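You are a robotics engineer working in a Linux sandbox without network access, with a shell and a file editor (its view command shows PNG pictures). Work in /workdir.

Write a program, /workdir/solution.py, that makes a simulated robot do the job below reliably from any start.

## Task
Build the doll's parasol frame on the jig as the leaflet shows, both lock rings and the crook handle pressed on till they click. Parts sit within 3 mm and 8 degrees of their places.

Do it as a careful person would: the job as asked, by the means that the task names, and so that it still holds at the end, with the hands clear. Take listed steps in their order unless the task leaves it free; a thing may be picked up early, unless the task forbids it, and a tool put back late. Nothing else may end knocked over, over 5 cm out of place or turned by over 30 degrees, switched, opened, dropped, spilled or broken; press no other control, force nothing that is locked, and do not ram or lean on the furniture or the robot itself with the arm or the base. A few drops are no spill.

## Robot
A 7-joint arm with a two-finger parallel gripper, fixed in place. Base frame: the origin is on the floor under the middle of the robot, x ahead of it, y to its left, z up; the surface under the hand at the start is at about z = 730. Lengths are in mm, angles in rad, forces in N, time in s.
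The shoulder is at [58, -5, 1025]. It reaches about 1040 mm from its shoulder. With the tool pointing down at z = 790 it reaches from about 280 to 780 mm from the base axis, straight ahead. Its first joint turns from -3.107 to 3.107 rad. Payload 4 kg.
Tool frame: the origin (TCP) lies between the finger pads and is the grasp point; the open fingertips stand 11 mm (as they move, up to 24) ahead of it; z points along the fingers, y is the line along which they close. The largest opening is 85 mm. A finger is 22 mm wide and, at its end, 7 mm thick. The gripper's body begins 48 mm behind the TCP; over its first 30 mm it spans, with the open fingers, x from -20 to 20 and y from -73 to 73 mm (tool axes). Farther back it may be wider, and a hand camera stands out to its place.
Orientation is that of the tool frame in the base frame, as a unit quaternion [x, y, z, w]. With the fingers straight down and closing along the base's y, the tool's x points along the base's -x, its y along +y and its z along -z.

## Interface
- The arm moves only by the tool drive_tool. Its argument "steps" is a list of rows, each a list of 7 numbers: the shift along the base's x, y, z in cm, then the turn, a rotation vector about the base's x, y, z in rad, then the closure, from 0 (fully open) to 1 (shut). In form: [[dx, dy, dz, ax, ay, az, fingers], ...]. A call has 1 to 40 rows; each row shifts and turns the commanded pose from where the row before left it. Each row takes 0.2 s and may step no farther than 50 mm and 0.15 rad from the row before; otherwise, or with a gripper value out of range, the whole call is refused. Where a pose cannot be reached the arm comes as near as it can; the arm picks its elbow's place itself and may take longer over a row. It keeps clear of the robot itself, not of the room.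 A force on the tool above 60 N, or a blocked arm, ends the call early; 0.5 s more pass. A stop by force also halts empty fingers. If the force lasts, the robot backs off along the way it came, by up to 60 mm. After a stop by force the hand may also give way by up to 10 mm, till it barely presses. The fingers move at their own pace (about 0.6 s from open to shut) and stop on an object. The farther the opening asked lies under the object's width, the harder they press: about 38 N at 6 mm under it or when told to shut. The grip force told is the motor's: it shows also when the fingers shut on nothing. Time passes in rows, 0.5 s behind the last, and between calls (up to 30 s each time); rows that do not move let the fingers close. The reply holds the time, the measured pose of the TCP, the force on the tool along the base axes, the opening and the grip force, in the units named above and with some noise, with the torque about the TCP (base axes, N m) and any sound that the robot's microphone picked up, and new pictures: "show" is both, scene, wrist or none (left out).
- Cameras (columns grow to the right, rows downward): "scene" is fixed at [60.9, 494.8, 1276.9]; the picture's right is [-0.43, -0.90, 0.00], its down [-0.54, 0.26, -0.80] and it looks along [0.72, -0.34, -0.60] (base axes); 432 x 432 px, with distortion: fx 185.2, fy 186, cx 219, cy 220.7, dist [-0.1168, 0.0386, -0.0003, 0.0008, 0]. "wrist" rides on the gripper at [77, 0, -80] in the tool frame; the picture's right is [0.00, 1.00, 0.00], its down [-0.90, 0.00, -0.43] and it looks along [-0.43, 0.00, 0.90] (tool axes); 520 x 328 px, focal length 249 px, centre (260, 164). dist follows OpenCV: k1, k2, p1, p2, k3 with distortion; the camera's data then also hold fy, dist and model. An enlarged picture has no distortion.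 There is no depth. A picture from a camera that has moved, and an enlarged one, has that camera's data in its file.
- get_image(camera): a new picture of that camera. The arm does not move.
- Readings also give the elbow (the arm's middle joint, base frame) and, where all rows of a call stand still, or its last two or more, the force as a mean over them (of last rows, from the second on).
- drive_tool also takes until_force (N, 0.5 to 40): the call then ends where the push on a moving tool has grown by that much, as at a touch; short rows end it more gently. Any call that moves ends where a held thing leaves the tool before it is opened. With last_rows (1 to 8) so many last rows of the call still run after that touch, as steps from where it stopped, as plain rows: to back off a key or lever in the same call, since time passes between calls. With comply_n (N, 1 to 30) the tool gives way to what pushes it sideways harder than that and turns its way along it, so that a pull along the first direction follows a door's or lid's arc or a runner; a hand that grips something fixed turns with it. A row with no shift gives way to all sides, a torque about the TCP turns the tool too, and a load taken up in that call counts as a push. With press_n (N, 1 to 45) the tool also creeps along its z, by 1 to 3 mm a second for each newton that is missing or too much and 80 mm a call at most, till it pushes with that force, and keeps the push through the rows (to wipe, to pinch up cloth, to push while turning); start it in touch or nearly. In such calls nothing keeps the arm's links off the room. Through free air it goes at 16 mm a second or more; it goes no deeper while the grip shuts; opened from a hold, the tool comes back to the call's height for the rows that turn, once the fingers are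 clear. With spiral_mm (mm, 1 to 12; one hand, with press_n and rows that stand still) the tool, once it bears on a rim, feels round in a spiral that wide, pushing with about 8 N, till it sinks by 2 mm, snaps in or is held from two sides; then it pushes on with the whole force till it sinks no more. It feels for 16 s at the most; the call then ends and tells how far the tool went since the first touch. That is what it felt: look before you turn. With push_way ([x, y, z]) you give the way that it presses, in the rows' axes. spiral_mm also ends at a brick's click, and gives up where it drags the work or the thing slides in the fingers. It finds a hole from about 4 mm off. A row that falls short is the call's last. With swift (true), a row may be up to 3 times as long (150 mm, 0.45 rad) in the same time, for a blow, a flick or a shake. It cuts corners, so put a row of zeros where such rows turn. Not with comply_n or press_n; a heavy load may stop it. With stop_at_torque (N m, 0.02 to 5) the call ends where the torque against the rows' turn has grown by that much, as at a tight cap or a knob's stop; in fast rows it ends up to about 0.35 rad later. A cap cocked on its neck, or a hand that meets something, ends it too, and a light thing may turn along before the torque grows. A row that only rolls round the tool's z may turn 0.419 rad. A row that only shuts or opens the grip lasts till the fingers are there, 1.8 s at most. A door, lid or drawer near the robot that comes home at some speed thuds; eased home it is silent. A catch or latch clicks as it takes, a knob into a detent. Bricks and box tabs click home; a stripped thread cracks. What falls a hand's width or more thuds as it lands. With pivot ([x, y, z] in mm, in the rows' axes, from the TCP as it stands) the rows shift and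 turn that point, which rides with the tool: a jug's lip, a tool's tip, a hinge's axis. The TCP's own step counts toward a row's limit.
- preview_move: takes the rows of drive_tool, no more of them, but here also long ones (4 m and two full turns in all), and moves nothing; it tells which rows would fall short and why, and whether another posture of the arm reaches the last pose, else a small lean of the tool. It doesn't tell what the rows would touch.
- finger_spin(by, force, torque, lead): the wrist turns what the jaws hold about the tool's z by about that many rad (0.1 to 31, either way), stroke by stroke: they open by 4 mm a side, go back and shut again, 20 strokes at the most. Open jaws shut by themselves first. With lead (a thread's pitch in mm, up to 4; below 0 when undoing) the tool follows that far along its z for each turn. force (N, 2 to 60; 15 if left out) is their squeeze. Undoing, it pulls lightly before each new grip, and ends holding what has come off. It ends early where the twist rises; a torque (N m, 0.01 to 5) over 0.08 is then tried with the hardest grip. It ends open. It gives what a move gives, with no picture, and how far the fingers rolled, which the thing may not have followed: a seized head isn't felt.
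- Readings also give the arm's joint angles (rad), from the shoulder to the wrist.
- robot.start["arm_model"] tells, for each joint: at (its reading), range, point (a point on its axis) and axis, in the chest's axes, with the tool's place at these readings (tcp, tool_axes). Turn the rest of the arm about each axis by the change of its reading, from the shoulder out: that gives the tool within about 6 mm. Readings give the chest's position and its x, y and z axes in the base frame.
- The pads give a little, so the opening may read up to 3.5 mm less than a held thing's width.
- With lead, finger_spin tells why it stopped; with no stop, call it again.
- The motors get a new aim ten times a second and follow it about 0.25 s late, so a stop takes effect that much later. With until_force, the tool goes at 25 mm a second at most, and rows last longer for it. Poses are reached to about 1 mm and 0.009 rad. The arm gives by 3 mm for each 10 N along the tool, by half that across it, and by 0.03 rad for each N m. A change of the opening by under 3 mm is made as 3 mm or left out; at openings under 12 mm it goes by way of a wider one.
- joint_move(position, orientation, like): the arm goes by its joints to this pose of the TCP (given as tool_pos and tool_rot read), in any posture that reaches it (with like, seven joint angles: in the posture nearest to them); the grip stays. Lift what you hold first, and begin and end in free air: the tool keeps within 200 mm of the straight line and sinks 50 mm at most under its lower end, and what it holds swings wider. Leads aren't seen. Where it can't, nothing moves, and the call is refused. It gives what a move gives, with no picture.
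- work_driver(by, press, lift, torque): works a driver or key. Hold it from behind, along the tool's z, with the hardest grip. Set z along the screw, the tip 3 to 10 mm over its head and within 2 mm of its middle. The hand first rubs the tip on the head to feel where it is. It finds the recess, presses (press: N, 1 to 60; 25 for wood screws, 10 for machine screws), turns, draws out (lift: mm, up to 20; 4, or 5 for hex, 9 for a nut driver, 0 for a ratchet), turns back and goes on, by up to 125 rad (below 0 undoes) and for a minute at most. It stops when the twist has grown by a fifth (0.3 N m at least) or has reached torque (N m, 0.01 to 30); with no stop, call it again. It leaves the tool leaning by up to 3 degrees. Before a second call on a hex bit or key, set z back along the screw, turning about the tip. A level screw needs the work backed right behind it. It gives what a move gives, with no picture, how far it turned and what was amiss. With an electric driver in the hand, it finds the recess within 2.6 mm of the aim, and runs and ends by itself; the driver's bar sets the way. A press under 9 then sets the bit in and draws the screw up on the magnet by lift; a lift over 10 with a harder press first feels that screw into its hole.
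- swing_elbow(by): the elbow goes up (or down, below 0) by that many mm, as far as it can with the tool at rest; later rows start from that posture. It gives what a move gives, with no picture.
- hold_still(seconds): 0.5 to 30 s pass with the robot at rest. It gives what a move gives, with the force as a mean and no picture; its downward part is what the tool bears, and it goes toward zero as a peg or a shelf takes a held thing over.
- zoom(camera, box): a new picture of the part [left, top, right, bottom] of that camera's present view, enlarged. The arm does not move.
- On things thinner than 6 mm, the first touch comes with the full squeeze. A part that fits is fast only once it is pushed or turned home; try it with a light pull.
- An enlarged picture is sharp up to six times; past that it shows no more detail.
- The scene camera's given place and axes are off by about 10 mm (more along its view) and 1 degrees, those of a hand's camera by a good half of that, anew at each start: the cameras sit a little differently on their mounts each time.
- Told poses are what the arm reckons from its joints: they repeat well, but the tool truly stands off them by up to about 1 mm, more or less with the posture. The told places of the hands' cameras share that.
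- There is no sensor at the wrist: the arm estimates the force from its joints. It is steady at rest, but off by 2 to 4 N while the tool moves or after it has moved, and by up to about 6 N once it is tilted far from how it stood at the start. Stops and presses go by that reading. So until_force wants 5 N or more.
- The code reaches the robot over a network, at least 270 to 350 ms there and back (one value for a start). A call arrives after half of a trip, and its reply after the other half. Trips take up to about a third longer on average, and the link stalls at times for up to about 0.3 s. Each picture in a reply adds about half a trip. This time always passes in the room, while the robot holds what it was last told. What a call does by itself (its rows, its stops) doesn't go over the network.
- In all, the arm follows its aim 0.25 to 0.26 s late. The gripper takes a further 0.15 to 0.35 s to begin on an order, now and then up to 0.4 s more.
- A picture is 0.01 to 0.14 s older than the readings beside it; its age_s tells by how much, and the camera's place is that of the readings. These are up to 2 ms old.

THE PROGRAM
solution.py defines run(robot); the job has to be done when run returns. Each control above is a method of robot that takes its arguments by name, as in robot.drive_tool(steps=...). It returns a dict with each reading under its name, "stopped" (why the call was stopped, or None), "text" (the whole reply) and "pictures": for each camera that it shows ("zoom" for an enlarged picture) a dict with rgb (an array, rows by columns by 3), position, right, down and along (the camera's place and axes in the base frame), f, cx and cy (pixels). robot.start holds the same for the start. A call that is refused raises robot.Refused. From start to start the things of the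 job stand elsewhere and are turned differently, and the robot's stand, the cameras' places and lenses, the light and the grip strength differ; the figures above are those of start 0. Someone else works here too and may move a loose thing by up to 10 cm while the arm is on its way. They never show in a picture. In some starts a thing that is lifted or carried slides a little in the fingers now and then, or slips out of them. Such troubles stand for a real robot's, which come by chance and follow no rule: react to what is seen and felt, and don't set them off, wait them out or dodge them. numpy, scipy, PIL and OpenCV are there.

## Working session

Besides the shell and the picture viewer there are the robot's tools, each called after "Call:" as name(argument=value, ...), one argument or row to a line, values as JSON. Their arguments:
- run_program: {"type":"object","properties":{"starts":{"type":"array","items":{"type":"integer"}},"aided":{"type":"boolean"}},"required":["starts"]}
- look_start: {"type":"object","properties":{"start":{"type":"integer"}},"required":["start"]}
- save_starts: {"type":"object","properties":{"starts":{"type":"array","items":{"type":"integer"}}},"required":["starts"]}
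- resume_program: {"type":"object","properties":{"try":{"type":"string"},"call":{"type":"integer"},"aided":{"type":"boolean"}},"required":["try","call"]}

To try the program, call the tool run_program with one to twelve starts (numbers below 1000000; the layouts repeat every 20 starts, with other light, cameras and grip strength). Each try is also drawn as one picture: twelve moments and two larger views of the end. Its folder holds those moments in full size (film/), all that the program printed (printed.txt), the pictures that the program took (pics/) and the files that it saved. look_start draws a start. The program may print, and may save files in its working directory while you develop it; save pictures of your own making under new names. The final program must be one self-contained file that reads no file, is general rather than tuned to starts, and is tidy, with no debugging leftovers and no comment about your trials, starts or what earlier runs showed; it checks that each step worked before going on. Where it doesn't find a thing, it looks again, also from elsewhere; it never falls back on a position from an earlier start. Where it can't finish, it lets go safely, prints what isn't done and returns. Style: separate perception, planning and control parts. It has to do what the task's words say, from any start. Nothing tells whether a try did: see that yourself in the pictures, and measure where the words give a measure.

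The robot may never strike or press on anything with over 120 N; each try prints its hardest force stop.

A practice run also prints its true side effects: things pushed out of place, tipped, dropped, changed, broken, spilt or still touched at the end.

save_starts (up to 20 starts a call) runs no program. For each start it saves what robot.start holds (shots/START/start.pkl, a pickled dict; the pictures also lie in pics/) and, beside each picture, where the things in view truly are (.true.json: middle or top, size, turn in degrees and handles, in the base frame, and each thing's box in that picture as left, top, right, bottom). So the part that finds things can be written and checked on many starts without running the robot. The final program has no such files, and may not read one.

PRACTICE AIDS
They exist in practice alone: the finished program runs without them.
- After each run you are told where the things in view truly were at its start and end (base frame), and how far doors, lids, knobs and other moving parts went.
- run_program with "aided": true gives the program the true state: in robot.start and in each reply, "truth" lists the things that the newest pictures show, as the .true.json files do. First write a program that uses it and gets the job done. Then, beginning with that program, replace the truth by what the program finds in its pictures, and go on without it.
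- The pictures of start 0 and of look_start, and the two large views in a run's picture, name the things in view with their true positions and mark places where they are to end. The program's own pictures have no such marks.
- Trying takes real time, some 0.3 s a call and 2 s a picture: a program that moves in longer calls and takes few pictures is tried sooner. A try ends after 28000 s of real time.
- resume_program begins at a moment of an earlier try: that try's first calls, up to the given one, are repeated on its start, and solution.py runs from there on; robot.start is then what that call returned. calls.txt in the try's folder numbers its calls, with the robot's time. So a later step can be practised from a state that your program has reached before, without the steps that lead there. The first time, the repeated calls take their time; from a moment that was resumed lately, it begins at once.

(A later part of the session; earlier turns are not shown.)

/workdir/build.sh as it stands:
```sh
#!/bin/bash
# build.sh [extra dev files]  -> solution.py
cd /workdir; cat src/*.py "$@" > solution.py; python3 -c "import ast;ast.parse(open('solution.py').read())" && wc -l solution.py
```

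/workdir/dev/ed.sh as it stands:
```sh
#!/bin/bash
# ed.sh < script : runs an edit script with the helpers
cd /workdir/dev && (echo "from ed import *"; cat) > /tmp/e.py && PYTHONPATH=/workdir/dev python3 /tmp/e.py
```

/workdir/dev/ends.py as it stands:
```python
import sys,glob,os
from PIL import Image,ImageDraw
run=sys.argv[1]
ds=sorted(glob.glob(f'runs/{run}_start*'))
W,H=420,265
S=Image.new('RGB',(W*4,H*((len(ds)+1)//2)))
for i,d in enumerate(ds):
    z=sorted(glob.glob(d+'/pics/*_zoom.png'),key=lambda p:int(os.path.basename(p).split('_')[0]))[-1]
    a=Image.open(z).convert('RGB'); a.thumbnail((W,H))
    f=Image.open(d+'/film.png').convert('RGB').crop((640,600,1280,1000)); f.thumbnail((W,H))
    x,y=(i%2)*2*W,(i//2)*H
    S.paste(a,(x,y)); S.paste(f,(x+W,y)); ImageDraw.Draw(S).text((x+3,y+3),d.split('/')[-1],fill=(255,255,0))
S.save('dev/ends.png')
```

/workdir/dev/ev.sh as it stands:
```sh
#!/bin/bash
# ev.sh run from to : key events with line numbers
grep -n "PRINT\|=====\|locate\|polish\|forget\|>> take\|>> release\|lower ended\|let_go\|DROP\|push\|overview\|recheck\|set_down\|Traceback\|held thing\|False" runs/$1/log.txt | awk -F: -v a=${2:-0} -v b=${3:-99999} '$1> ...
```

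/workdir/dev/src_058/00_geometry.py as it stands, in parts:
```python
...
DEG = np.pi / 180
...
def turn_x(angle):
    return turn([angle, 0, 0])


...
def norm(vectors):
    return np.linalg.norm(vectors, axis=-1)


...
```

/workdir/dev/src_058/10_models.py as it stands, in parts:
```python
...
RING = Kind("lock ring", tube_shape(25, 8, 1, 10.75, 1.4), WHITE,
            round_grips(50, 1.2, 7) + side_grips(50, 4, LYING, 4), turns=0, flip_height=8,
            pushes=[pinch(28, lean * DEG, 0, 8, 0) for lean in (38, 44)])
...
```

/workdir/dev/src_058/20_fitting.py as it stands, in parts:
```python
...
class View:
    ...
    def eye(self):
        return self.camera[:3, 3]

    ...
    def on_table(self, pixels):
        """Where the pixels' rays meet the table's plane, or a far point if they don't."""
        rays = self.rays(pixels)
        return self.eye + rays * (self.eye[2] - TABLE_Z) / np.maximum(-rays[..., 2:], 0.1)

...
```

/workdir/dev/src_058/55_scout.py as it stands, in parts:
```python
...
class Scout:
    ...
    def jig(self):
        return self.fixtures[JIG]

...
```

View /workdir/dev/s.png

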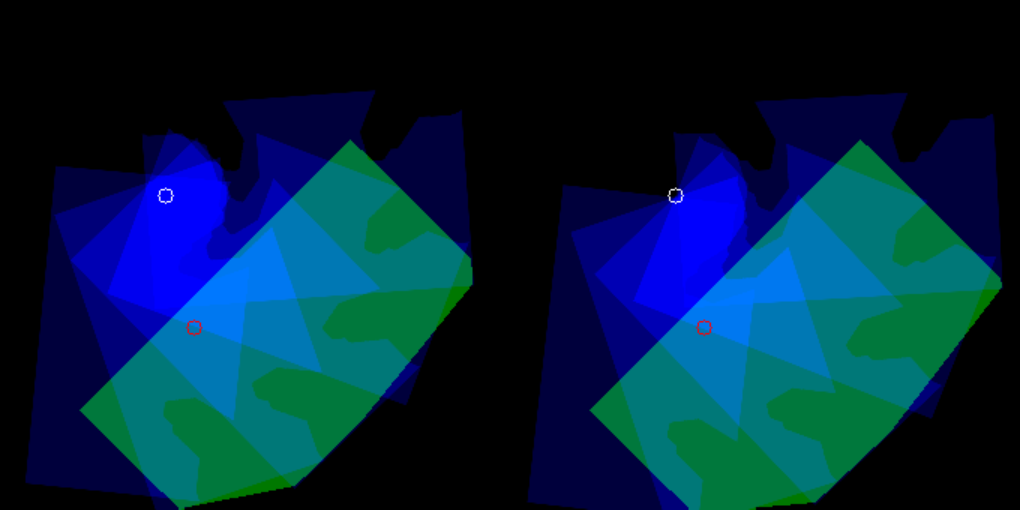

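```bash
cd /workdir && dev/ed.sh <<'E'
sub(S,"""            letdowns = sum(other is kind and norm((spot - place)[:2]) < 40 for other, spot in self.barren)
            return score * 0.5 ** letdowns / (1 if near is None else 1 + (norm((place - near)[:2]) / 300) ** 2)
""","""            doubts = sum(other is kind and norm((spot - place)[:2]) < 40 for other, spot in self.barren)
            doubts += kind is RING and norm((self.jig.pose[:3, 3] - place)[:2]) < 60  # The jig's middle is white, too.
            return score * 0.5 ** doubts / (1 if near is None else 1 + (norm((place - near)[:2]) / 400) ** 2)
""")
sub(S,"(540, 470, 600)","(540, 470, 570)")
E
grep -n "no good place" runs/058_start232/log.txt | head; N=$(grep -n "no good place" runs/058_start232/log.txt | head -1 | cut -d: -f1); sed -n $((N-45)),$((N+25))p runs/058_start232/log.txt | grep -v "joints" | cut -c1-170
```

```text
254:!! set_down: the rib had no good place to rest
255:PRINT Setback: the rib had no good place to rest
  pic49 #129 zoom 2.8 view-aim [ 1.56 -0.85  1.24] q [ 0.62  0.97 -0.57  1.82  1.13  1.37  2.  ]
  best follow_in_hand rib 0.75 d [ 0.5  -0.15  0.07 -0.18 -0.14 -0.88] | 0.75 0.73 0.75 0.75 0.74
fit43 sight rib 0.69 d [-0.04 -0.29 -0.07 -0.19 -0.13 -0.3 ] jig 0.00 d [0. 0. 0. 0. 0. 0.]
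    in hand off grip [-0.04 -0.29 -0.07 -0.19 -0.13 -0.3 ]
  #130 401.9s drive_tool2 up0  pos [419.9 192.1 790.9] F [-1.2  2.7  0.2] w 8.0  
  #131 404.4s drive_tool8 up-5 {'until_force': 8.0} pos [420.  192.8 763.5] F [-1.5  0.6  3.7] w 8.0  
<< lower ended -0.7 False
>> release at [523. 282. 747.] up [ 0.   -0.64  0.77] tool z [ 0.35 -0.6  -0.72]
  #132 405.6s drive_tool2 up2  pos [419.8 192.6 764.4] F [-1.4  0.5  0.5] w 8.0  
  #133 407.1s drive_tool1 up0  pos [419.7 192.6 764.3] F [-1.4  0.5  0.6] w 15.5  
  #134 408.9s drive_tool5 up28  pos [400.7 210.8 791.9] F [-0.6  0.9  1.2] w 15.5  
>> forget rib [475. 227. 750.]
>> identify rib [[523.0, 282.0, 747.0], [421.0, 173.0, 747.0]]
  #135 410.6s swing_elbow {'by': 300} pos [400.8 210.4 791.8] F [-0.8 -0.8  1.1] w 15.5  out of reach, approached as far as the arm can: row 1
  #136 414.5s drive_tool14 up69  pos [472.3 227.2 861.2] F [-1.8  0.6 -1.1] w 15.5  
  pic50 #137 zoom 2.2 view-aim [ 0.03 -0.46  0.56] q [ 0.59  0.58 -0.13  1.77  0.48  0.83  1.31]
  #138 420.9s drive_tool25 up-0  pos [474.2 225.2 861.3] F [-0.3  0.6  0.5] w 15.5  
  pic51 #139 zoom 2.2 view-aim [0.02 0.02 0.12] q [ 0.59  0.68  0.41  1.6  -0.55  1.12 -0.73]
fit44 locate rib FOUND mid [471.81 230.36 749.8 ] up [0. 0. 1.] cpu 1.1 | 1.12/0.87/0* 1.07/0.83/154 0.85/0.63/20 0.83/0.61/154 0.79/0.56/154 0.74/0.51/22
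  #140 424.8s drive_tool6 up-0  pos [473.  227.7 859.8] F [-0.6 -0.4  0. ] w 15.5  
  pic52 #141 zoom 2.5 view-aim [-0.02 -0.47  0.15] q [ 0.57  0.73  0.31  1.48 -0.38  1.22 -0.4 ]
fit45 polish rib FOUND mid [471.76 230.26 749.74] up [0. 0. 1.] moved 0 cpu 6.8 | 1.11/0.86 rival 1.05/154 1.05/154
>> take rib at [472. 230. 750.] up [0. 0. 1.] w 5.0 at [131.   0.  19.] z [ 0.37 -0.   -0.93] cost 1.2 waycost 0.6
  #142 436.9s drive_tool18 up-1  pos [432.1 187.  803. ] F [ 0.7 -1.  -1.1] w 15.5  
  pic53 #143 zoom 2.4 view-aim [-0.77 -0.23 -0.2 ] q [ 1.06  1.    0.96  1.58 -0.58  1.29 -2.29]
fit46 take rib True d [ 0.23  0.78  0.53  0.31 -0.15  0.1 ] | 1.18 0.96 1.07 0.98 1.08
  #144 439.1s drive_tool2 up1  pos [432.7 186.2 803.8] F [-0.6 -1.  -1.5] w 15.5  
  #145 441.8s drive_tool9 up-5 {'until_force': 8.0} pos [432.4 186.1 766. ] F [ 0.9 -0.6  0.9] w 15.5  
  #146 443.4s drive_tool1 up0  pos [432.4 186.2 766.3] F [ 0.6 -0.5  0.9] w 4.8  
  #147 445.5s drive_tool6 up38  pos [432.5 186.2 803.9] F [ 0.4  0.7 -1.5] w 5.2  
  #148 447.9s swing_elbow {'by': 300} pos [432.9 186.4 803.8] F [-0.3 -0.9  0.4] w 5.2  out of reach, approached as far as the arm can: row 1
  #149 453.6s drive_tool21 up11  pos [483.6 547.1 815.7] F [-1.5  0.4 -1.3] w 5.2  
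  pic54 #150 zoom 1.3 view-aim [-0.56  0.16  1.01] q [ 0.9   0.96 -0.27  1.19  0.68  0.84 -1.19]
  best follow_in_hand rib 0.65 d [ 2.24 -0.19  3.14  0.06 -2.74 -0.16] | 0.47 0.65 0.67 0.46 0.49
fit47 sight rib 0.63 d [ 0.07 -0.02  0.08  0.11 -0.04  0.01] jig 0.76 d [-1.61 -0.13  0.07  0.    0.    0.  ]
    in hand off grip [ 0.07 -0.02  0.08  0.11 -0.04  0.01]
>> set_down 
>> let_go 
  #151 460.4s drive_tool22 up33  pos [630.5  80.  848.1] F [-1.5  2.2  0.7] w 5.2  
  #152 465.9s drive_tool23 up-4 {'until_force': 8.0} pos [630.4  80.2 757.9] F [-0.7  0.1  2.6] w 5.2  
  #153 467.3s drive_tool1 up0  pos [630.7  79.9 758.7] F [-0.4  0.2  2.5] w 20.0  
>> forget rib [-56.   0. -14.]
  #154 469.1s drive_tool5 up38  pos [630.9  80.1 796.7] F [-1.   0.2 -0.4] w 20.0  
!! set_down: the rib had no good place to rest
PRINT Setback: the rib had no good place to rest
>> recover 
  #155 470.9s drive_tool5 up30  pos [630.6  79.9 827.3] F [-0.5  1.  -1. ] w 20.0  
  #156 473.5s drive_tool8 up116  pos [625.9 130.7 943.2] F [-1.   1.6 -0.8] w 20.0  
  pic55 #157 zoom 1.0 view-aim [0.03 0.77 0.92] q [ 0.25  0.66  0.1   1.26 -0.14  1.15 -2.48]
  #158 477.9s drive_tool14 up-0  pos [645.6 120.8 941.2] F [ 0.2  1.5 -0.6] w 20.0  
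  pic56 #159 zoom 1.0 view-aim [ 0.15  0.2  -0.37] q [ 0.02  0.88 -0.28  0.87  0.07  1.51 -1.01]
  #160 483.0s drive_tool18 up0  pos [636.2 154.2 941.6] F [ 1.1  0.4 -1.3] w 20.0  
  pic57 #161 zoom 1.0 view-aim [-0.5  -1.29  0.3 ] q [ 0.13  0.91 -0.56  0.89  0.56  1.56  0.75]
fit48 track_slab board 0.71 d [ 0.49  1.91 -0.71  0.    0.    0.  ]
fit49 track_slab rack 0.00 d [0. 0. 0. 0. 0. 0.]
fit50 review lockring worth 1.04 edge 0.71 d [ 1.3   1.86 -0.49  0.75  0.91 -0.  ]
fit51 review lockring worth 1.00 edge 0.66 d [ 0.84  1.46  0.15 -0.5   2.04  0.  ]
fit52 review sleeve worth 0.95 edge 0.62 d [ 1.79  1.06 -2.74 -1.22  0.38  0.  ]
>> recheck 
  #162 486.3s drive_tool7 up-7  pos [513.8 330.2 842.4] F [-1.2  0.4  0.6] w 20.0  
  pic58 #163 zoom 3.4 view-aim [-0.32 -0.7   0.11] q [ 0.4   0.92 -0.49  1.2   0.41  1.23 -0.12]
  #164 490.8s drive_tool14 up3  pos [525.2 357.5 846.3] F [-1.2 -0.6 -0.4] w 20.0  
  pic59 #165 zoom 3.4 view-aim [-0.46  0.86  0.63] q [ 0.39  0.91 -0.27  1.16 -0.07  1.15 -1.32]
fit53 polish sleeve FOUND mid [532.27 349.82 753.76] up [-0.  0.  1.] moved 1 cpu 1.1 | 0.92/0.63 rival
fit54 review collar worth 0.90 edge 0.57 d [ 1.92  1.15 -1.35 -0.14 -2.79 -0.  ]
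fit55 review crookhandle worth 0.94 edge 0.70 d [ 1.46  1.52 -1.35 -0.95 -0.32 -0.56]
fit56 review runner worth 0.96 edge 0.64 d [ 0.01  0.7   0.55 -0.03  0.91  0.73]
fit57 review tipcup worth 0.96 edge 0.69 d [ 1.28 -1.61 -0.59 -0.11  0.82  0.  ]
>> identify rib [[634.0, 70.0, 733.0], [645.0, 222.0, 735.0]]
```

```bash
cd /workdir && cat src/45_handling.py
```

```text
# ======================================================================================
# Planning: grips, the ways to and from the parts' places, and viewpoints
# ======================================================================================

HOVER, LIFT_OFF = 38.0, 3.0
STEEPEST = 62 * DEG
PAD_ROOM, BULK_ROOM = 0.6, 3.0


@dataclass
class Way:
    """How the hand takes or leaves a part that has this pose: its path down, the posture that it needs,
    and the shifts by which it gets the part out."""
    grip: Grip
    pose: np.ndarray
    path: list
    joints: np.ndarray
    cost: float
    exit: tuple = ()


def easiest_posture(tool, joints):
    """What it costs to hold the tool at this pose, coming from these joints, and the posture for it."""
    options = postures(tool) if tool[2, 2] < -np.cos(STEEPEST) else []
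    if not len(options):
        return UNUSABLE, joints
    costs = strain(options, *forward(options)) + 0.2 * np.abs(options - joints).max(1)
    return costs.min(), options[costs.argmin()]


def crowding(obstacles, path, opening):
    """What it costs to pass this near to the things around."""
    pads, bulk = hand_bodies(opening)
    poses = along(path, 6)[::-1]
    if obstacles.room_on(poses, [pads], 2, PAD_ROOM) < PAD_ROOM:
        return UNUSABLE
    room = obstacles.room_on(poses, [bulk], 14, BULK_ROOM)
    return UNUSABLE if room < BULK_ROOM else ((14 - room) / 8) ** 2


def unreachable(way):
    """What it costs if no posture gets through the way's path."""
    return UNUSABLE * (work_strain(way.path) >= UNUSABLE)


def letdown(way, failures):
    """What it costs to bring the fingers to where they have failed before."""
    tool = way.path[1]
    count = sum(norm((tool - other)[:3, 3]) < 8 and abs(tool[:3, 1] @ other[:3, 1]) > 0.9 for other in failures)
    return (0, 2.5, UNUSABLE)[min(count, 2)]


def cheapest(ways, extra_cost):
    """The best usable way; extra_cost is slow, and is asked only about ways that may still win."""
    best = None
    for way in sorted(ways, key=lambda way: way.cost):
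        if way.cost >= (UNUSABLE if best is None else best.cost - 0.3):
            break
        way.cost += extra_cost(way)
        if way.cost < (UNUSABLE if best is None else best.cost):
            best = way
    return best


def approach(tool):
    """The path down to a grip, along the pads' faces."""
    across = tool[:3, 1]
    return [shift(*(HOVER * unit(UP - across * across[2]))) @ tool, tool]


def ways_at(poses, grip, joints, path_to):
    for pose in poses:
        tool = pose @ grip.pose
        cost, posture = easiest_posture(tool, joints)
        if cost < UNUSABLE:
            yield Way(grip, pose, path_to(tool), posture, cost + 6 * tool[2, 1] ** 2)


def way_to_leave(poses, height, grip, others, joints):
    """The best way to lower a part, held with this grip, from that height into one of the poses."""
    def extra_cost(way):
        opened = crowding(others, approach(way.path[1]), grip.opening)
        if opened >= UNUSABLE or unreachable(way):
            return UNUSABLE
        return max(opened, crowding(others, way.path, grip.width))

    return cheapest(ways_at(poses, grip, joints, lambda tool: [raised(tool, height), tool]), extra_cost)


def way_to_push(kind, pose, others, joints):
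    """The best way to bring the fingertips down on a part that is to be pressed into this pose."""
    poses = [pose @ twin for twin in kind.twins]
    ways = [way for push in kind.pushes for way in ways_at(poses, push, joints, approach)]
    return cheapest(ways, lambda way: crowding(others, way.path, way.grip.width) + unreachable(way))


def shifted(pose, shifts):
    return [pose] + [shift(*step) @ pose for step in shifts]


def snag(part, obstacles, shifts):
    """How much deeper than at first a part gets into other things as it goes by these shifts."""
    itself = [Body(part.shape, np.eye(4))]
    start = raised(part.pose, LIFT_OFF)
    path = along(shifted(start, shifts), 4)
    return max(obstacles.room_on([start], itself, 0) - obstacles.room_on(path, itself, 0), 0)


def exits(part, obstacles):
    """The ways out for a part, with their costs: straight up or, if something lies over it, after a slide."""
    ways = [(snag(part, obstacles, [80 * UP]), 0, (HOVER * UP,))]
    if ways[0][0] > 0.7:
        slides = [length * heading(angle) for length in (8, 18, 32, 50) for angle in np.arange(0, 360, 30) * DEG]
        slides += [side * length * part.pose[:3, 0]
                   for length in (15, 35, 60) for side in (1, -1) if side * part.pose[2, 0] > -0.1]
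        ways += [(snag(part, obstacles, [slide, slide + 80 * UP]), 1 + norm(slide) / 25,
                  (LIFT_OFF * UP, LIFT_OFF * UP + slide, HOVER * UP + slide)) for slide in slides]
    return sorted(((3 * depth + cost, shifts) for depth, cost, shifts in ways), key=lambda way: way[0])[:6]


class Pickup:
    """The ways to take a part from among the other things, worked out as they are needed."""

    def __init__(self, part, others, joints, failures, play=12.0):
        self.part, self.itself, self.others = part, Obstacles([part]), Obstacles(others)
        self.joints, self.failures = joints, failures
        grips = [replace(grip, play=min(grip.play, play)) for grip in part.kind.grips_at(part.pose)]
        self.grips = sorted(grips, key=lambda grip: grip.cost)
        self.exits = exits(part, self.others)
        self.way_with = functools.cache(self._way_with)

    def _way_with(self, grip):
        def extra_cost(way):
            path = approach(raised(way.path[1], grip.sink))
            opened = crowding(self.others, path, grip.opening)
            if opened >= UNUSABLE or crowding(self.itself, way.path, grip.opening) >= UNUSABLE:
                return UNUSABLE
            for cost, way.exit in self.exits:
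                shut = crowding(self.others, shifted(path[1], way.exit)[::-1], grip.width)
                if shut < UNUSABLE and cost < self.exits[0][0] + 3:
                    return max(opened, shut) + cost - self.exits[0][0] + letdown(way, self.failures) + unreachable(way)
            return UNUSABLE

        kind, pose = self.part.kind, self.part.pose
        level = pose if kind.turns else pose @ turn_z(bearing(pose[2]))
        poses = [pose] if isinstance(kind, Rod) else [level @ twin for twin in kind.twins]
        return cheapest(ways_at(poses, grip, self.joints, approach), extra_cost)

    def way_to(self, poses, height, suits=None):
        """The way to take the part, with a grip that suits, so that it can be lowered into one of the poses."""
        best, least, misses = None, UNUSABLE, 0
        levels = np.unique(np.round([pose[2] for pose in poses], 3).reshape(-1, 4), axis=0)
        for grip in filter(suits, self.grips):
            if grip.cost > least - 0.7 or misses > 40:
                break
            slants, pads = levels @ grip.pose[:, 2], apply(grip.pose, pads_shape(round(grip.opening)).corners)
            lowest = (pads @ levels[:, :3].T + levels[:, 3]).min(0)
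            if not np.any((slants < -np.cos(STEEPEST)) & (lowest > TABLE_Z + PAD_ROOM)):
                continue
            take = self.way_with(grip)
            leave = take and way_to_leave(poses, height, grip, self.others, take.joints)
            misses += take is not None and leave is None and len(poses) > 2
            if leave and grip.cost + take.cost + leave.cost < least:
                best, least = take, grip.cost + take.cost + leave.cost
        return best


def roomier(part, obstacles, chart):
    """The level shifts, with their costs, by which a part can slide to where taller things leave it more room."""
    points = apply(part.pose, skin(part.shape))
    tall = KDTree(obstacles.points[obstacles.points[:, 2] > points[:, 2].min() + 3, :2])

    def cramp(step):
        middle = part.middle + step
        hemmed_in = np.sqrt(np.mean(np.maximum(40 - tall.query((points + step)[:, :2])[0], 0) ** 2))
        near_edge = max(90 - chart.inland(middle[None])[0], 0)
        hard_to_reach = max(abs(norm((middle - SHOULDER)[:2]) - 490) - 150, 0)
        return hemmed_in / 2 + norm(step) / 40 + near_edge / 8 + hard_to_reach / 12

    steps = [length * heading(angle) for length in (14, 28, 45, 70) for angle in np.arange(0, 360, 15) * DEG]
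    free = (step for step in sorted(steps, key=cramp) if snag(part, obstacles, [step]) < 0.7)
    return [(cramp(step), step) for step in itertools.islice(free, 8)]


def plan_drag(part, others, joints, failures, chart):
    """How the shut fingertips, pressed on a part, can drag it to where it has more room."""
    obstacles, itself, points = Obstacles(others), Obstacles([part]), apply(part.pose, skin(part.shape))
    tops = [point for point, near in zip(points, KDTree(points[:, :2]).query_ball_point(points[:, :2], 12))
            if point[2] > points[near, 2].max() - 0.5]
    steps, sides, ways = roomier(part, obstacles, chart), np.arange(0, 360, 30) * DEG, []
    for top, side, lean, aside in itertools.product(tops[::len(tops) // 8 + 1], sides, (0, 25), (0, 4, -4)):
        tool = shift(*top) @ tool_axes(side, lean * DEG) @ shift(-10 * np.sign(lean), aside, -fingertip(0))
        cost, posture = easiest_posture(tool, joints)
        if cost < UNUSABLE and (crowding(obstacles, [raised(tool, -1)], 0)
                                + crowding(itself, [raised(tool, 3)], 0) < UNUSABLE):
            cost += lean / 12 + abs(aside) / 4 + norm((top - part.middle)[:2]) / 30
            for cramp, step in steps:
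                path = [raised(tool, HOVER), tool, shift(*step) @ tool]
                ways.append(Way(None, part.pose, path, posture, cost + cramp))

    def extra_cost(way):
        path = [*way.path, raised(way.path[-1], HOVER)]
        return crowding(obstacles, path, 0) + letdown(way, failures) + unreachable(way)

    return cheapest(ways, extra_cost)


def free_places(chart, things, radius, half_length=0.0):
    """Sets of level poses, one for each yaw, that leave room on the bare table round a stretch of their x axes.
    They are well within reach and away from the table's edges; the first set is the best."""
    bare, places = chart.table.copy(), chart.places.reshape(-1, 2)
    for body in things:
        bare &= ~chart.footprint(apply(body.pose, body.shape.corners))
    rooms = cv2.distanceTransform(bare, cv2.DIST_L2, 5) * chart.cell
    places = places[(rooms.ravel() > radius) & (norm(places - SHOULDER[:2]) < 720)]
    remote = np.maximum(norm(places - SHOULDER[:2]) - 520, 0) + 3 * np.maximum(100 - chart.inland(places), 0)
    sets = [[], [], []]
    for yaw in np.arange(0, 360, 30) * DEG:
        room = np.min([chart.read(rooms, places + x * heading(yaw)[:2])
                       for x in np.linspace(-half_length, half_length, 7)], 0)
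        cost = remote + 3 * np.maximum(radius + 40 - room, 0) + UNUSABLE * (room < radius)
        for poses in sets:
            if cost.min(initial=UNUSABLE) < UNUSABLE:
                poses.append(level_pose([*places[cost.argmin()], TABLE_Z], yaw))
                cost[norm(places - poses[-1][:2, 3]) < 70] = UNUSABLE
    return list(filter(None, sets))


def overhangs(rod, slabs, things):
    """Poses in which a rod lies across a slab's edge with its plain end jutting out, rolled just so far that it
    falls upright when let go. Fingers that hold that end by the rod's top and bottom have room beside the slab."""
    poses, obstacles = [], Obstacles(things)
    bed = Shape().box((-8, rod.tip + 4), (-8, 8), (2, 25))
    for fixture, body in slabs:
        for start, end in zip(fixture.patch, np.roll(fixture.patch, -1, 0)):
            for point in np.linspace(start, end, int(norm(end - start) / 10))[2:-2]:
                edge = body.pose @ level_pose(point + fixture.level * UP, bearing(end - start) - np.pi / 2)
                place = edge @ shift(25 - rod.tip)
                if 300 < norm(apply(place, rod.middle)[:2] - SHOULDER[:2]) < 660 and obstacles.room(bed, place, 2) > 1:
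                    poses += [place @ shift(rod.middle[0]) @ rod.resting(turn_x(roll * DEG)) for roll in (40, -40)]
    return poses


def resting_places(kind, chart, fixtures, things):
    """Sets of poses in which a part may be set down for a new grip, the more useful ones first.
    Each comes with a test of the grips that suit it, if not all do."""
    radius, half_length = (35, kind.radius) if isinstance(kind, Rod) else (kind.radius + 25, 0.0)
    free = free_places(chart, things, radius, half_length)

    def on_table(attitudes, height=0.0):
        """A part that lies is easiest to set upright when its top points at the robot."""
        for places in free:
            poses = [raised(place, height) @ kind.resting(attitude) for place in places for attitude in attitudes]
            facing = [pose for pose in poses if pose[:2, 2] @ unit((SHOULDER - pose[:3, 3])[:2]) > 0.8]
            yield from ((some, None) for some in (facing, poses) if some)

    if isinstance(kind, Rod):
        obstacles = Obstacles([thing for thing in things if isinstance(thing, Part)])
        lanes = [fixtures[RACK].pose @ place for held, place in RACK.holds if held is kind]
        lanes = [lane for lane in lanes if obstacles.room(kind.shape, lane, 5) > 4]
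        for lane in sorted(lanes, key=lambda lane: norm(lane[:2, 3] - SHOULDER[:2]))[:3]:
            yield [lane], lambda grip: grip.settled is None
        yield from on_table([np.eye(4)], 2.0)
        slabs = [(fixture, fixtures[fixture]) for fixture in (BOARD, RACK)]
        yield overhangs(kind, slabs, things), lambda grip: grip.pose[0, 3] > kind.tip - 25
        yield from on_table([turn_x(roll * DEG) for roll in (90, -90, 135, -135)], 3.0)
    elif kind is CROOK:
        for height in (0.0, 6.0):
            yield from on_table([turn_x(np.pi / 2), turn_x(-np.pi / 2)], height)
        yield from on_table([turn_x(roll * DEG) @ turn_z(spin * DEG) for roll in (90, -90) for spin in (50, -50)], 4.0)
    else:
        safe_tilt = 0.6 * np.arctan2(kind.shape.corners[:, 0].max(), kind.middle[2])
        for tilt, height in ((0, 0.0), (0, 6.0), (safe_tilt, 5.0), (np.pi / 2, 0.0)):
            yield from on_table([turn_y(-tilt), turn_x(tilt)][:1 + (kind.turns > 0 and tilt > 0)], height)


def viewpoint(point, distance, side, elevation):
    """The tool's pose that shows the point from that side, a little above the fingers."""
    eye = point + distance * (heading(side) * np.cos(elevation) + UP * np.sin(elevation))
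    axes = tool_axes(side, 76 * DEG - elevation)
    return shift(*(eye - apply(axes, NOMINAL_MOUNT[:3, 3]))) @ axes


def plan_view(point, distance, elevation, obstacles, joints, carried, side=None, avoid=()):
    """A free viewpoint that the arm gets to easily: near the given side, and away from the sides to avoid."""
    ways = []
    for azimuth, slant, farther in itertools.product(np.arange(0, 360, 15) * DEG, (0, 15, -15), (1, 1.25, 1.6)):
        tool = viewpoint(point, farther * distance, azimuth, elevation + slant * DEG)
        cost = abs(slant) / 15 + 12 * (farther - 1)
        cost += sum(6 * max(0, 1 - abs(wrap(azimuth - other)) / 1.5) for other in avoid)
        ways.append(Way(None, tool, [tool], joints, cost + (0 if side is None else 4 * wrap(azimuth - side) ** 2)))

    def extra_cost(way):
        cost, eye = easiest_posture(way.pose, joints)[0], apply(way.pose, NOMINAL_MOUNT[:3, 3])
        if cost >= UNUSABLE or obstacles.room_on(way.path, carried, 21, 20) < 20:
            return UNUSABLE
        sight = point + np.linspace(0.2, 1, 25)[:, None] * (eye - point)
        return cost + 1.5 * any(body.shape.clearance(apply(inverse(body.pose), sight), 15).min() < 12
                                for body in obstacles.bodies)

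    best = cheapest(ways, extra_cost)
    return best and best.pose
```

```bash
cd /workdir && dev/ed.sh <<'E'
sub(H,"""        yield from on_table([turn_x(roll * DEG) for roll in (90, -90, 135, -135)], 3.0)
""","""        yield from on_table([turn_x(roll * DEG) for roll in (90, -90, 135, -135)], 3.0)
        yield from on_table([np.eye(4)], 7.0)
""")
E
awk 'length>120' src/*.py; ./build.sh dev/hooks.py; cp -r src dev/src_059
```

```text
3008 solution.py
```

Call:
run_program(
  starts=[240,241,242,243,244,245,246],
  aided=true,
)

```text
start 240: the program ran to its end; ended at 836 s after 344 calls; force stops 0; side effects: none; picture: runs/059_start240/film.png
truly, at the start (base frame, mm): short black notch middle [712.0, -259.0, 748.0], turned -159.0 degrees; yellow stop sleeve middle [582.0, -123.0, 753.0], turned -90.0 degrees; tall green runner middle [414.0, -267.0, 759.0], turned 167.0 degrees; gold tip cup middle [734.0, -183.0, 736.0], turned 130.0 degrees; red collar middle [652.0, -123.0, 751.0], turned -90.0 degrees; long bamboo rib middle [571.0, 515.0, 760.0], turned 5.0 degrees; red stretcher middle [433.0, 502.0, 755.0], turned 5.0 degrees; long bamboo rib middle [574.0, 481.0, 760.0], turned 5.0 degrees; red stretcher middle [436.0, 468.0, 755.0], turned 5.0 degrees; long bamboo rib middle [577.0, 447.0, 760.0], turned 5.0 degrees; red stretcher middle [439.0, 434.0, 755.0], turned 5.0 degrees; long bamboo rib middle [581.0, 413.0, 760.0], turned 5.0 degrees; red stretcher middle [442.0, 400.0, 755.0], turned 5.0 degrees; long bamboo rib middle [584.0, 379.0, 760.0], turned 5.0 degrees; red stretcher middle [446.0, 366.0, 755.0], turned 5.0 degrees; long bamboo rib middle [587.0, 346.0, 760.0], turned 5.0 degrees
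truly, at the end (base frame, mm): short black notch middle [552.0, 120.0, 776.0], turned 151.0 degrees; tall green runner middle [552.0, 120.0, 832.0], turned -148.0 degrees; gold tip cup middle [552.0, 121.0, 896.0], turned -165.0 degrees; red collar middle [552.0, 120.0, 908.0], turned -45.0 degrees; long bamboo rib middle [475.0, 75.0, 778.0], turned -150.0 degrees; red stretcher middle [509.0, 94.0, 801.0], turned -150.0 degrees; long bamboo rib middle [475.0, 165.0, 778.0], turned 150.0 degrees; red stretcher middle [508.0, 145.0, 801.0], turned 150.0 degrees; long bamboo rib middle [552.0, 209.0, 778.0], turned 90.0 degrees; red stretcher middle [551.0, 171.0, 801.0], turned 90.0 degrees; long bamboo rib middle [629.0, 165.0, 778.0], turned 30.0 degrees; red stretcher middle [595.0, 146.0, 801.0], turned 30.0 degrees; long bamboo rib middle [630.0, 75.0, 778.0], turned -30.0 degrees; red stretcher middle [596.0, 96.0, 801.0], turned -30.0 degrees; long bamboo rib middle [553.0, 31.0, 778.0], turned -90.0 degrees; white lock ring middle [552.0, 120.0, 783.0], turned -75.0 degrees
The frame is built.

start 241: the program ran to its end; ended at 979 s after 398 calls; force stops 0; side effects: none; picture: runs/059_start241/film.png
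truly, at the start (base frame, mm): short black notch middle [504.0, 154.0, 754.0], turned -61.0 degrees; yellow stop sleeve middle [603.0, 286.0, 753.0], turned -48.0 degrees; tall green runner middle [685.0, 149.0, 752.0], turned -98.0 degrees; gold tip cup middle [799.0, 213.0, 736.0], turned -89.0 degrees; long bamboo rib middle [148.0, 751.0, 760.0], turned 45.0 degrees; red stretcher middle [50.0, 652.0, 755.0], turned 45.0 degrees; long bamboo rib middle [172.0, 727.0, 760.0], turned 45.0 degrees; red stretcher middle [74.0, 628.0, 755.0], turned 45.0 degrees; long bamboo rib middle [196.0, 703.0, 760.0], turned 45.0 degrees; red stretcher middle [99.0, 605.0, 755.0], turned 45.0 degrees; long bamboo rib middle [220.0, 680.0, 760.0], turned 45.0 degrees; red stretcher middle [123.0, 581.0, 755.0], turned 45.0 degrees; long bamboo rib middle [244.0, 656.0, 760.0], turned 45.0 degrees; red stretcher middle [147.0, 557.0, 755.0], turned 45.0 degrees; long bamboo rib middle [269.0, 632.0, 760.0], turned 45.0 degrees; red stretcher middle [171.0, 533.0, 755.0], turned 45.0 degrees
truly, at the end (base frame, mm): short black notch middle [412.0, 440.0, 776.0], turned -45.0 degrees; tall green runner middle [411.0, 440.0, 832.0], turned -45.0 degrees; gold tip cup middle [412.0, 440.0, 896.0], turned -85.0 degrees; red collar middle [412.0, 440.0, 908.0], turned -45.0 degrees; long bamboo rib middle [389.0, 355.0, 778.0], turned -105.0 degrees; red stretcher middle [398.0, 391.0, 801.0], turned -104.0 degrees; long bamboo rib middle [325.0, 416.0, 778.0], turned -165.0 degrees; red stretcher middle [363.0, 427.0, 801.0], turned -164.0 degrees; long bamboo rib middle [349.0, 503.0, 778.0], turned 135.0 degrees; red stretcher middle [376.0, 476.0, 801.0], turned 135.0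 degrees; long bamboo rib middle [434.0, 526.0, 778.0], turned 75.0 degrees; red stretcher middle [425.0, 489.0, 801.0], turned 75.0 degrees; long bamboo rib middle [497.0, 463.0, 778.0], turned 15.0 degrees; red stretcher middle [460.0, 453.0, 801.0], turned 15.0 degrees; long bamboo rib middle [473.0, 377.0, 778.0], turned -45.0 degrees; white lock ring middle [412.0, 440.0, 783.0], turned -30.0 degrees
stopped in row 6: the held thing left the tool; the commande
stopped in row 5: the held thing left the tool; the commande
The frame is built.

start 242: the program ran to its end; ended at 1247 s after 505 calls; force stops 0; side effects: none; picture: runs/059_start242/film.png
truly, at the start (base frame, mm): short black notch middle [369.0, -107.0, 748.0], turned 100.0 degrees; yellow stop sleeve middle [573.0, -79.0, 753.0], turned -86.0 degrees; tall green runner middle [434.0, -202.0, 764.0], turned -154.0 degrees; gold tip cup middle [737.0, -212.0, 736.0], turned 20.0 degrees; red collar middle [643.0, -74.0, 751.0], turned -86.0 degrees; long bamboo rib middle [625.0, 576.0, 760.0], turned -1.0 degrees; red stretcher middle [487.0, 577.0, 755.0], turned -1.0 degrees; long bamboo rib middle [625.0, 542.0, 760.0], turned -1.0 degrees; red stretcher middle [486.0, 543.0, 755.0], turned -1.0 degrees; long bamboo rib middle [625.0, 508.0, 760.0], turned -1.0 degrees; red stretcher middle [486.0, 509.0, 755.0], turned -1.0 degrees; long bamboo rib middle [624.0, 474.0, 760.0], turned -1.0 degrees; red stretcher middle [486.0, 475.0, 755.0], turned -1.0 degrees; long bamboo rib middle [624.0, 440.0, 760.0], turned -1.0 degrees; red stretcher middle [485.0, 441.0, 755.0], turned -1.0 degrees; long bamboo rib middle [624.0, 406.0, 760.0], turned -1.0 degrees
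truly, at the end (base frame, mm): short black notch middle [552.0, 170.0, 776.0], turned 30.0 degrees; tall green runner middle [552.0, 171.0, 832.0], turned -150.0 degrees; gold tip cup middle [552.0, 170.0, 896.0], turned 38.0 degrees; red collar middle [552.0, 171.0, 908.0], turned -75.0 degrees; long bamboo rib middle [475.0, 126.0, 778.0], turned -150.0 degrees; red stretcher middle [508.0, 145.0, 801.0], turned -150.0 degrees; long bamboo rib middle [475.0, 214.0, 778.0], turned 150.0 degrees; red stretcher middle [508.0, 195.0, 801.0], turned 150.0 degrees; long bamboo rib middle [552.0, 260.0, 778.0], turned 90.0 degrees; red stretcher middle [552.0, 221.0, 801.0], turned 90.0 degrees; long bamboo rib middle [628.0, 215.0, 778.0], turned 30.0 degrees; red stretcher middle [596.0, 196.0, 801.0], turned 30.0 degrees; long bamboo rib middle [630.0, 125.0, 778.0], turned -30.0 degrees; red stretcher middle [596.0, 145.0, 801.0], turned -30.0 degrees; long bamboo rib middle [553.0, 81.0, 778.0], turned -90.0 degrees; red stretcher middle [553.0, 120.0, 801.0], turned -90.0 degrees
stopped in row 24: the held thing left the tool; the command
stopped in row 6: the held thing left the tool; the commande
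the lock ring went home without a click
The frame is built.

start 243: the program ran to its end; ended at 818 s after 343 calls; force stops 0; side effects: none; picture: runs/059_start243/film.png
truly, at the start (base frame, mm): short black notch middle [477.0, 194.0, 754.0], turned 41.0 degrees; yellow stop sleeve middle [569.0, 325.0, 753.0], turned -45.0 degrees; tall green runner middle [588.0, 104.0, 752.0], turned 78.0 degrees; gold tip cup middle [660.0, 180.0, 736.0], turned -20.0 degrees; red collar middle [619.0, 374.0, 751.0], turned -45.0 degrees; long bamboo rib middle [118.0, 793.0, 760.0], turned 55.0 degrees; long bamboo rib middle [146.0, 773.0, 760.0], turned 55.0 degrees; red stretcher middle [67.0, 659.0, 755.0], turned 55.0 degrees; long bamboo rib middle [174.0, 754.0, 760.0], turned 55.0 degrees; red stretcher middle [95.0, 640.0, 755.0], turned 55.0 degrees; long bamboo rib middle [202.0, 734.0, 760.0], turned 55.0 degrees; red stretcher middle [123.0, 621.0, 755.0], turned 55.0 degrees; long bamboo rib middle [230.0, 715.0, 760.0], turned 55.0 degrees; red stretcher middle [151.0, 601.0, 755.0], turned 55.0 degrees; long bamboo rib middle [258.0, 695.0, 760.0], turned 55.0 degrees; red stretcher middle [178.0, 582.0, 755.0], turned 55.0 degrees
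truly, at the end (base frame, mm): short black notch middle [376.0, 475.0, 776.0], turned 75.0 degrees; tall green runner middle [376.0, 476.0, 832.0], turned 135.0 degrees; gold tip cup middle [377.0, 476.0, 896.0], turned 6.0 degrees; red collar middle [377.0, 475.0, 908.0], turned -1.0 degrees; long bamboo rib middle [353.0, 390.0, 778.0], turned -105.0 degrees; red stretcher middle [362.0, 427.0, 801.0], turned -105.0 degrees; long bamboo rib middle [291.0, 452.0, 778.0], turned -165.0 degrees; red stretcher middle [327.0, 462.0, 801.0], turned -165.0 degrees; long bamboo rib middle [314.0, 538.0, 778.0], turned 135.0 degrees; red stretcher middle [340.0, 511.0, 801.0], turned 135.0 degrees; long bamboo rib middle [399.0, 560.0, 778.0], turned 75.0 degrees; red stretcher middle [389.0, 524.0, 801.0], turned 75.0 degrees; long bamboo rib middle [462.0, 498.0, 778.0], turned 15.0 degrees; red stretcher middle [425.0, 488.0, 801.0], turned 15.0 degrees; long bamboo rib middle [439.0, 413.0, 778.0], turned -45.0 degrees; white lock ring middle [376.0, 475.0, 783.0], turned -15.0 degrees
The frame is built.

start 244: the program ran to its end; ended at 850 s after 350 calls; force stops 0; side effects: none; picture: runs/059_start244/film.png
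truly, at the start (base frame, mm): short black notch middle [379.0, 105.0, 751.0], turned -1.0 degrees; yellow stop sleeve middle [499.0, 254.0, 753.0], turned -45.0 degrees; tall green runner middle [453.0, 26.0, 759.0], turned 12.0 degrees; gold tip cup middle [576.0, 49.0, 736.0], turned 81.0 degrees; red collar middle [548.0, 303.0, 751.0], turned -45.0 degrees; long bamboo rib middle [46.0, 734.0, 760.0], turned 56.0 degrees; red stretcher middle [-31.0, 619.0, 755.0], turned 56.0 degrees; long bamboo rib middle [75.0, 715.0, 760.0], turned 56.0 degrees; red stretcher middle [-3.0, 600.0, 755.0], turned 56.0 degrees; long bamboo rib middle [103.0, 696.0, 760.0], turned 56.0 degrees; red stretcher middle [25.0, 581.0, 755.0], turned 56.0 degrees; long bamboo rib middle [131.0, 677.0, 760.0], turned 56.0 degrees; red stretcher middle [53.0, 562.0, 755.0], turned 56.0 degrees; long bamboo rib middle [159.0, 658.0, 760.0], turned 56.0 degrees; red stretcher middle [81.0, 543.0, 755.0], turned 56.0 degrees; long bamboo rib middle [187.0, 639.0, 760.0], turned 56.0 degrees
truly, at the end (base frame, mm): tall green runner middle [306.0, 405.0, 832.0], turned 75.0 degrees; gold tip cup middle [305.0, 405.0, 896.0], turned -137.0 degrees; red collar middle [306.0, 405.0, 908.0], turned -29.0 degrees; long bamboo rib middle [283.0, 319.0, 778.0], turned -105.0 degrees; red stretcher middle [292.0, 355.0, 801.0], turned -106.0 degrees; long bamboo rib middle [219.0, 381.0, 778.0], turned -165.0 degrees; red stretcher middle [257.0, 391.0, 801.0], turned -165.0 degrees; long bamboo rib middle [242.0, 468.0, 778.0], turned 135.0 degrees; red stretcher middle [270.0, 440.0, 801.0], turned 135.0 degrees; long bamboo rib middle [329.0, 491.0, 778.0], turned 75.0 degrees; red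 stretcher middle [319.0, 453.0, 801.0], turned 75.0 degrees; long bamboo rib middle [392.0, 428.0, 778.0], turned 15.0 degrees; red stretcher middle [355.0, 418.0, 801.0], turned 15.0 degrees; long bamboo rib middle [368.0, 341.0, 778.0], turned -45.0 degrees; red stretcher middle [341.0, 369.0, 801.0], turned -46.0 degrees; white lock ring middle [306.0, 405.0, 783.0], turned 15.0 degrees
The frame is built.

start 245: the program ran to its end; ended at 809 s after 344 calls; force stops 0; side effects: none; picture: runs/059_start245/film.png
truly, at the start (base frame, mm): short black notch middle [457.0, -82.0, 754.0], turned -89.0 degrees; yellow stop sleeve middle [597.0, -80.0, 753.0], turned -89.0 degrees; tall green runner middle [394.0, -216.0, 752.0], turned 57.0 degrees; gold tip cup middle [624.0, -271.0, 736.0], turned 33.0 degrees; long bamboo rib middle [573.0, 589.0, 760.0], turned 13.0 degrees; red stretcher middle [437.0, 558.0, 755.0], turned 13.0 degrees; long bamboo rib middle [580.0, 556.0, 760.0], turned 13.0 degrees; long bamboo rib middle [588.0, 523.0, 760.0], turned 13.0 degrees; red stretcher middle [453.0, 491.0, 755.0], turned 13.0 degrees; long bamboo rib middle [596.0, 490.0, 760.0], turned 13.0 degrees; red stretcher middle [461.0, 458.0, 755.0], turned 13.0 degrees; long bamboo rib middle [603.0, 457.0, 760.0], turned 13.0 degrees; red stretcher middle [468.0, 425.0, 755.0], turned 13.0 degrees; long bamboo rib middle [611.0, 424.0, 760.0], turned 13.0 degrees; red stretcher middle [476.0, 392.0, 755.0], turned 13.0 degrees; white lock ring middle [527.0, -81.0, 752.0], turned -89.0 degrees
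truly, at the end (base frame, mm): tall green runner middle [552.0, 170.0, 832.0], turned 91.0 degrees; gold tip cup middle [552.0, 170.0, 896.0], turned 90.0 degrees; red collar middle [552.0, 170.0, 908.0], turned -60.0 degrees; long bamboo rib middle [476.0, 126.0, 778.0], turned -150.0 degrees; red stretcher middle [508.0, 144.0, 801.0], turned -150.0 degrees; long bamboo rib middle [475.0, 216.0, 778.0], turned 150.0 degrees; red stretcher middle [509.0, 195.0, 801.0], turned 150.0 degrees; long bamboo rib middle [552.0, 259.0, 778.0], turned 90.0 degrees; red stretcher middle [552.0, 221.0, 801.0], turned 90.0 degrees; long bamboo rib middle [629.0, 214.0, 778.0], turned 30.0 degrees; red stretcher middle [596.0, 195.0, 801.0], turned 30.0 degrees; long bamboo rib middle [629.0, 125.0, 778.0], turned -30.0 degrees; red stretcher middle [596.0, 145.0, 801.0], turned -30.0 degrees; long bamboo rib middle [552.0, 81.0, 778.0], turned -90.0 degrees; white lock ring middle [552.0, 170.0, 783.0], turned -90.0 degrees; white lock ring middle [552.0, 170.0, 829.0], turned -59.0 degrees
The frame is built.

start 246: the program ran to its end; ended at 848 s after 364 calls; force stops 0; side effects: none; picture: runs/059_start246/film.png
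truly, at the start (base frame, mm): short black notch middle [767.0, -220.0, 748.0], turned 69.0 degrees; yellow stop sleeve middle [632.0, -123.0, 753.0], turned -90.0 degrees; tall green runner middle [429.0, -195.0, 758.0], turned -100.0 degrees; gold tip cup middle [483.0, -308.0, 736.0], turned -116.0 degrees; long bamboo rib middle [661.0, 525.0, 760.0], turned -12.0 degrees; red stretcher middle [525.0, 553.0, 755.0], turned -12.0 degrees; long bamboo rib middle [654.0, 492.0, 760.0], turned -12.0 degrees; red stretcher middle [518.0, 520.0, 755.0], turned -12.0 degrees; long bamboo rib middle [647.0, 458.0, 760.0], turned -12.0 degrees; red stretcher middle [511.0, 487.0, 755.0], turned -12.0 degrees; long bamboo rib middle [640.0, 425.0, 760.0], turned -12.0 degrees; red stretcher middle [504.0, 453.0, 755.0], turned -12.0 degrees; long bamboo rib middle [633.0, 392.0, 760.0], turned -12.0 degrees; red stretcher middle [497.0, 420.0, 755.0], turned -12.0 degrees; long bamboo rib middle [626.0, 358.0, 760.0], turned -12.0 degrees; red stretcher middle [490.0, 387.0, 755.0], turned -12.0 degrees
truly, at the end (base frame, mm): short black notch middle [602.0, 120.0, 776.0], turned 151.0 degrees; tall green runner middle [602.0, 120.0, 832.0], turned -31.0 degrees; gold tip cup middle [602.0, 120.0, 896.0], turned -89.0 degrees; red collar middle [602.0, 120.0, 908.0], turned -60.0 degrees; long bamboo rib middle [525.0, 76.0, 778.0], turned -150.0 degrees; red stretcher middle [558.0, 96.0, 801.0], turned -150.0 degrees; long bamboo rib middle [525.0, 164.0, 778.0], turned 150.0 degrees; red stretcher middle [559.0, 145.0, 801.0], turned 150.0 degrees; long bamboo rib middle [602.0, 208.0, 778.0], turned 90.0 degrees; red stretcher middle [602.0, 171.0, 801.0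], turned 90.0 degrees; long bamboo rib middle [679.0, 165.0, 778.0], turned 30.0 degrees; red stretcher middle [646.0, 145.0, 801.0], turned 30.0 degrees; long bamboo rib middle [679.0, 76.0, 778.0], turned -30.0 degrees; red stretcher middle [646.0, 95.0, 801.0], turned -30.0 degrees; long bamboo rib middle [602.0, 31.0, 778.0], turned -90.0 degrees; white lock ring middle [602.0, 120.0, 783.0], turned -74.0 degrees
The frame is built.
```

```bash
cd /workdir && python3 dev/ends.py 059 && W=120 dev/ev.sh 059_start242 | grep -n -A14 "held thing left" | grep -v "lower ended\|release" | head -70
```

```text
43:295:PRINT the arm stopped on its way: stopped in row 24: the held thing left the tool; the commanded pose is now the mea
44-297:forget lock ring [8 0 20]
45-311:fit50 polish lock ring none mid [550.97 170.06 774.92] up [0.2 0.05 0.98] moved 10 | 0.47/0.43 rival 0.44/4 0.43/7
46-332:fit60 locate lock ring FOUND mid [507.94 234.71 751.16] up [-0.01 0 1 ] | 1.12/0.78/0* 1.12/0.78/0 1.12/0.78/0 1.12/
47-336:fit61 polish lock ring FOUND mid [507.86 234.74 751.27] up [0 0 1] moved 0 | 1.12/0.78 rival
48-337:= 7 lock ring
49-356:take lock ring at [508 -168 752] up [0 0 1] w 50.0 at [8 0 24] z [-0.69 0 -0.72] cost 2.5 waycost 0.3
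52-382:= 8 sleeve
53-383:take sleeve at [572 -79 753] up [0 0 1] w 17.6 at [18 0 29] z [-0.71 0 -0.71] cost 1.9 waycost 0.2
56-406:= 9 runner
57-407:take runner at [433 -203 764] up [0 0 1] w 21.0 at [18 0 47] z [-0.71 0 -0.71] cost 1.7 waycost 0.3
--
66:462: #264 680.7s drive_tool6 up38 pos [482.7 440.9 813.2] F [1.6 -0.5 1.9] w 0.0 stopped in row 6: the held thing left t
67:464:PRINT the arm stopped on its way: stopped in row 6: the held thing left the tool; the commanded pose is now the meas
68-466:forget stretcher [-4 0 19]
69-485:fit93 locate stretcher FOUND mid [483.62 439.81 755.07] up [0 0.01 1 ] | 1.11/0.84/0* 1.11/0.84/0 0.99/0.77/89 0.97/
70-488:fit94 polish stretcher FOUND mid [483.51 439.86 755.12] up [0 0.02 1 ] moved 0 | 1.13/0.84 rival 1.01/89 1.01/89
71-489:= 11 stretcher
72-490:take stretcher at [484 440 755] up [0 0.02 1 ] w 3.9 at [40 0 20] z [0.26 0 -0.97] cost 0.0 waycost 0.3
75-513:= 12 stretcher
76-514:take stretcher at [484 475 755] up [0 0 1] w 3.9 at [40 0 20] z [0.26 0 -0.97] cost 0.0 waycost 0.3
79-537:= 13 stretcher
80-538:take stretcher at [485 509 755] up [0 0 1] w 3.9 at [40 0 20] z [0.26 0 -0.97] cost 0.0 waycost 0.4
```

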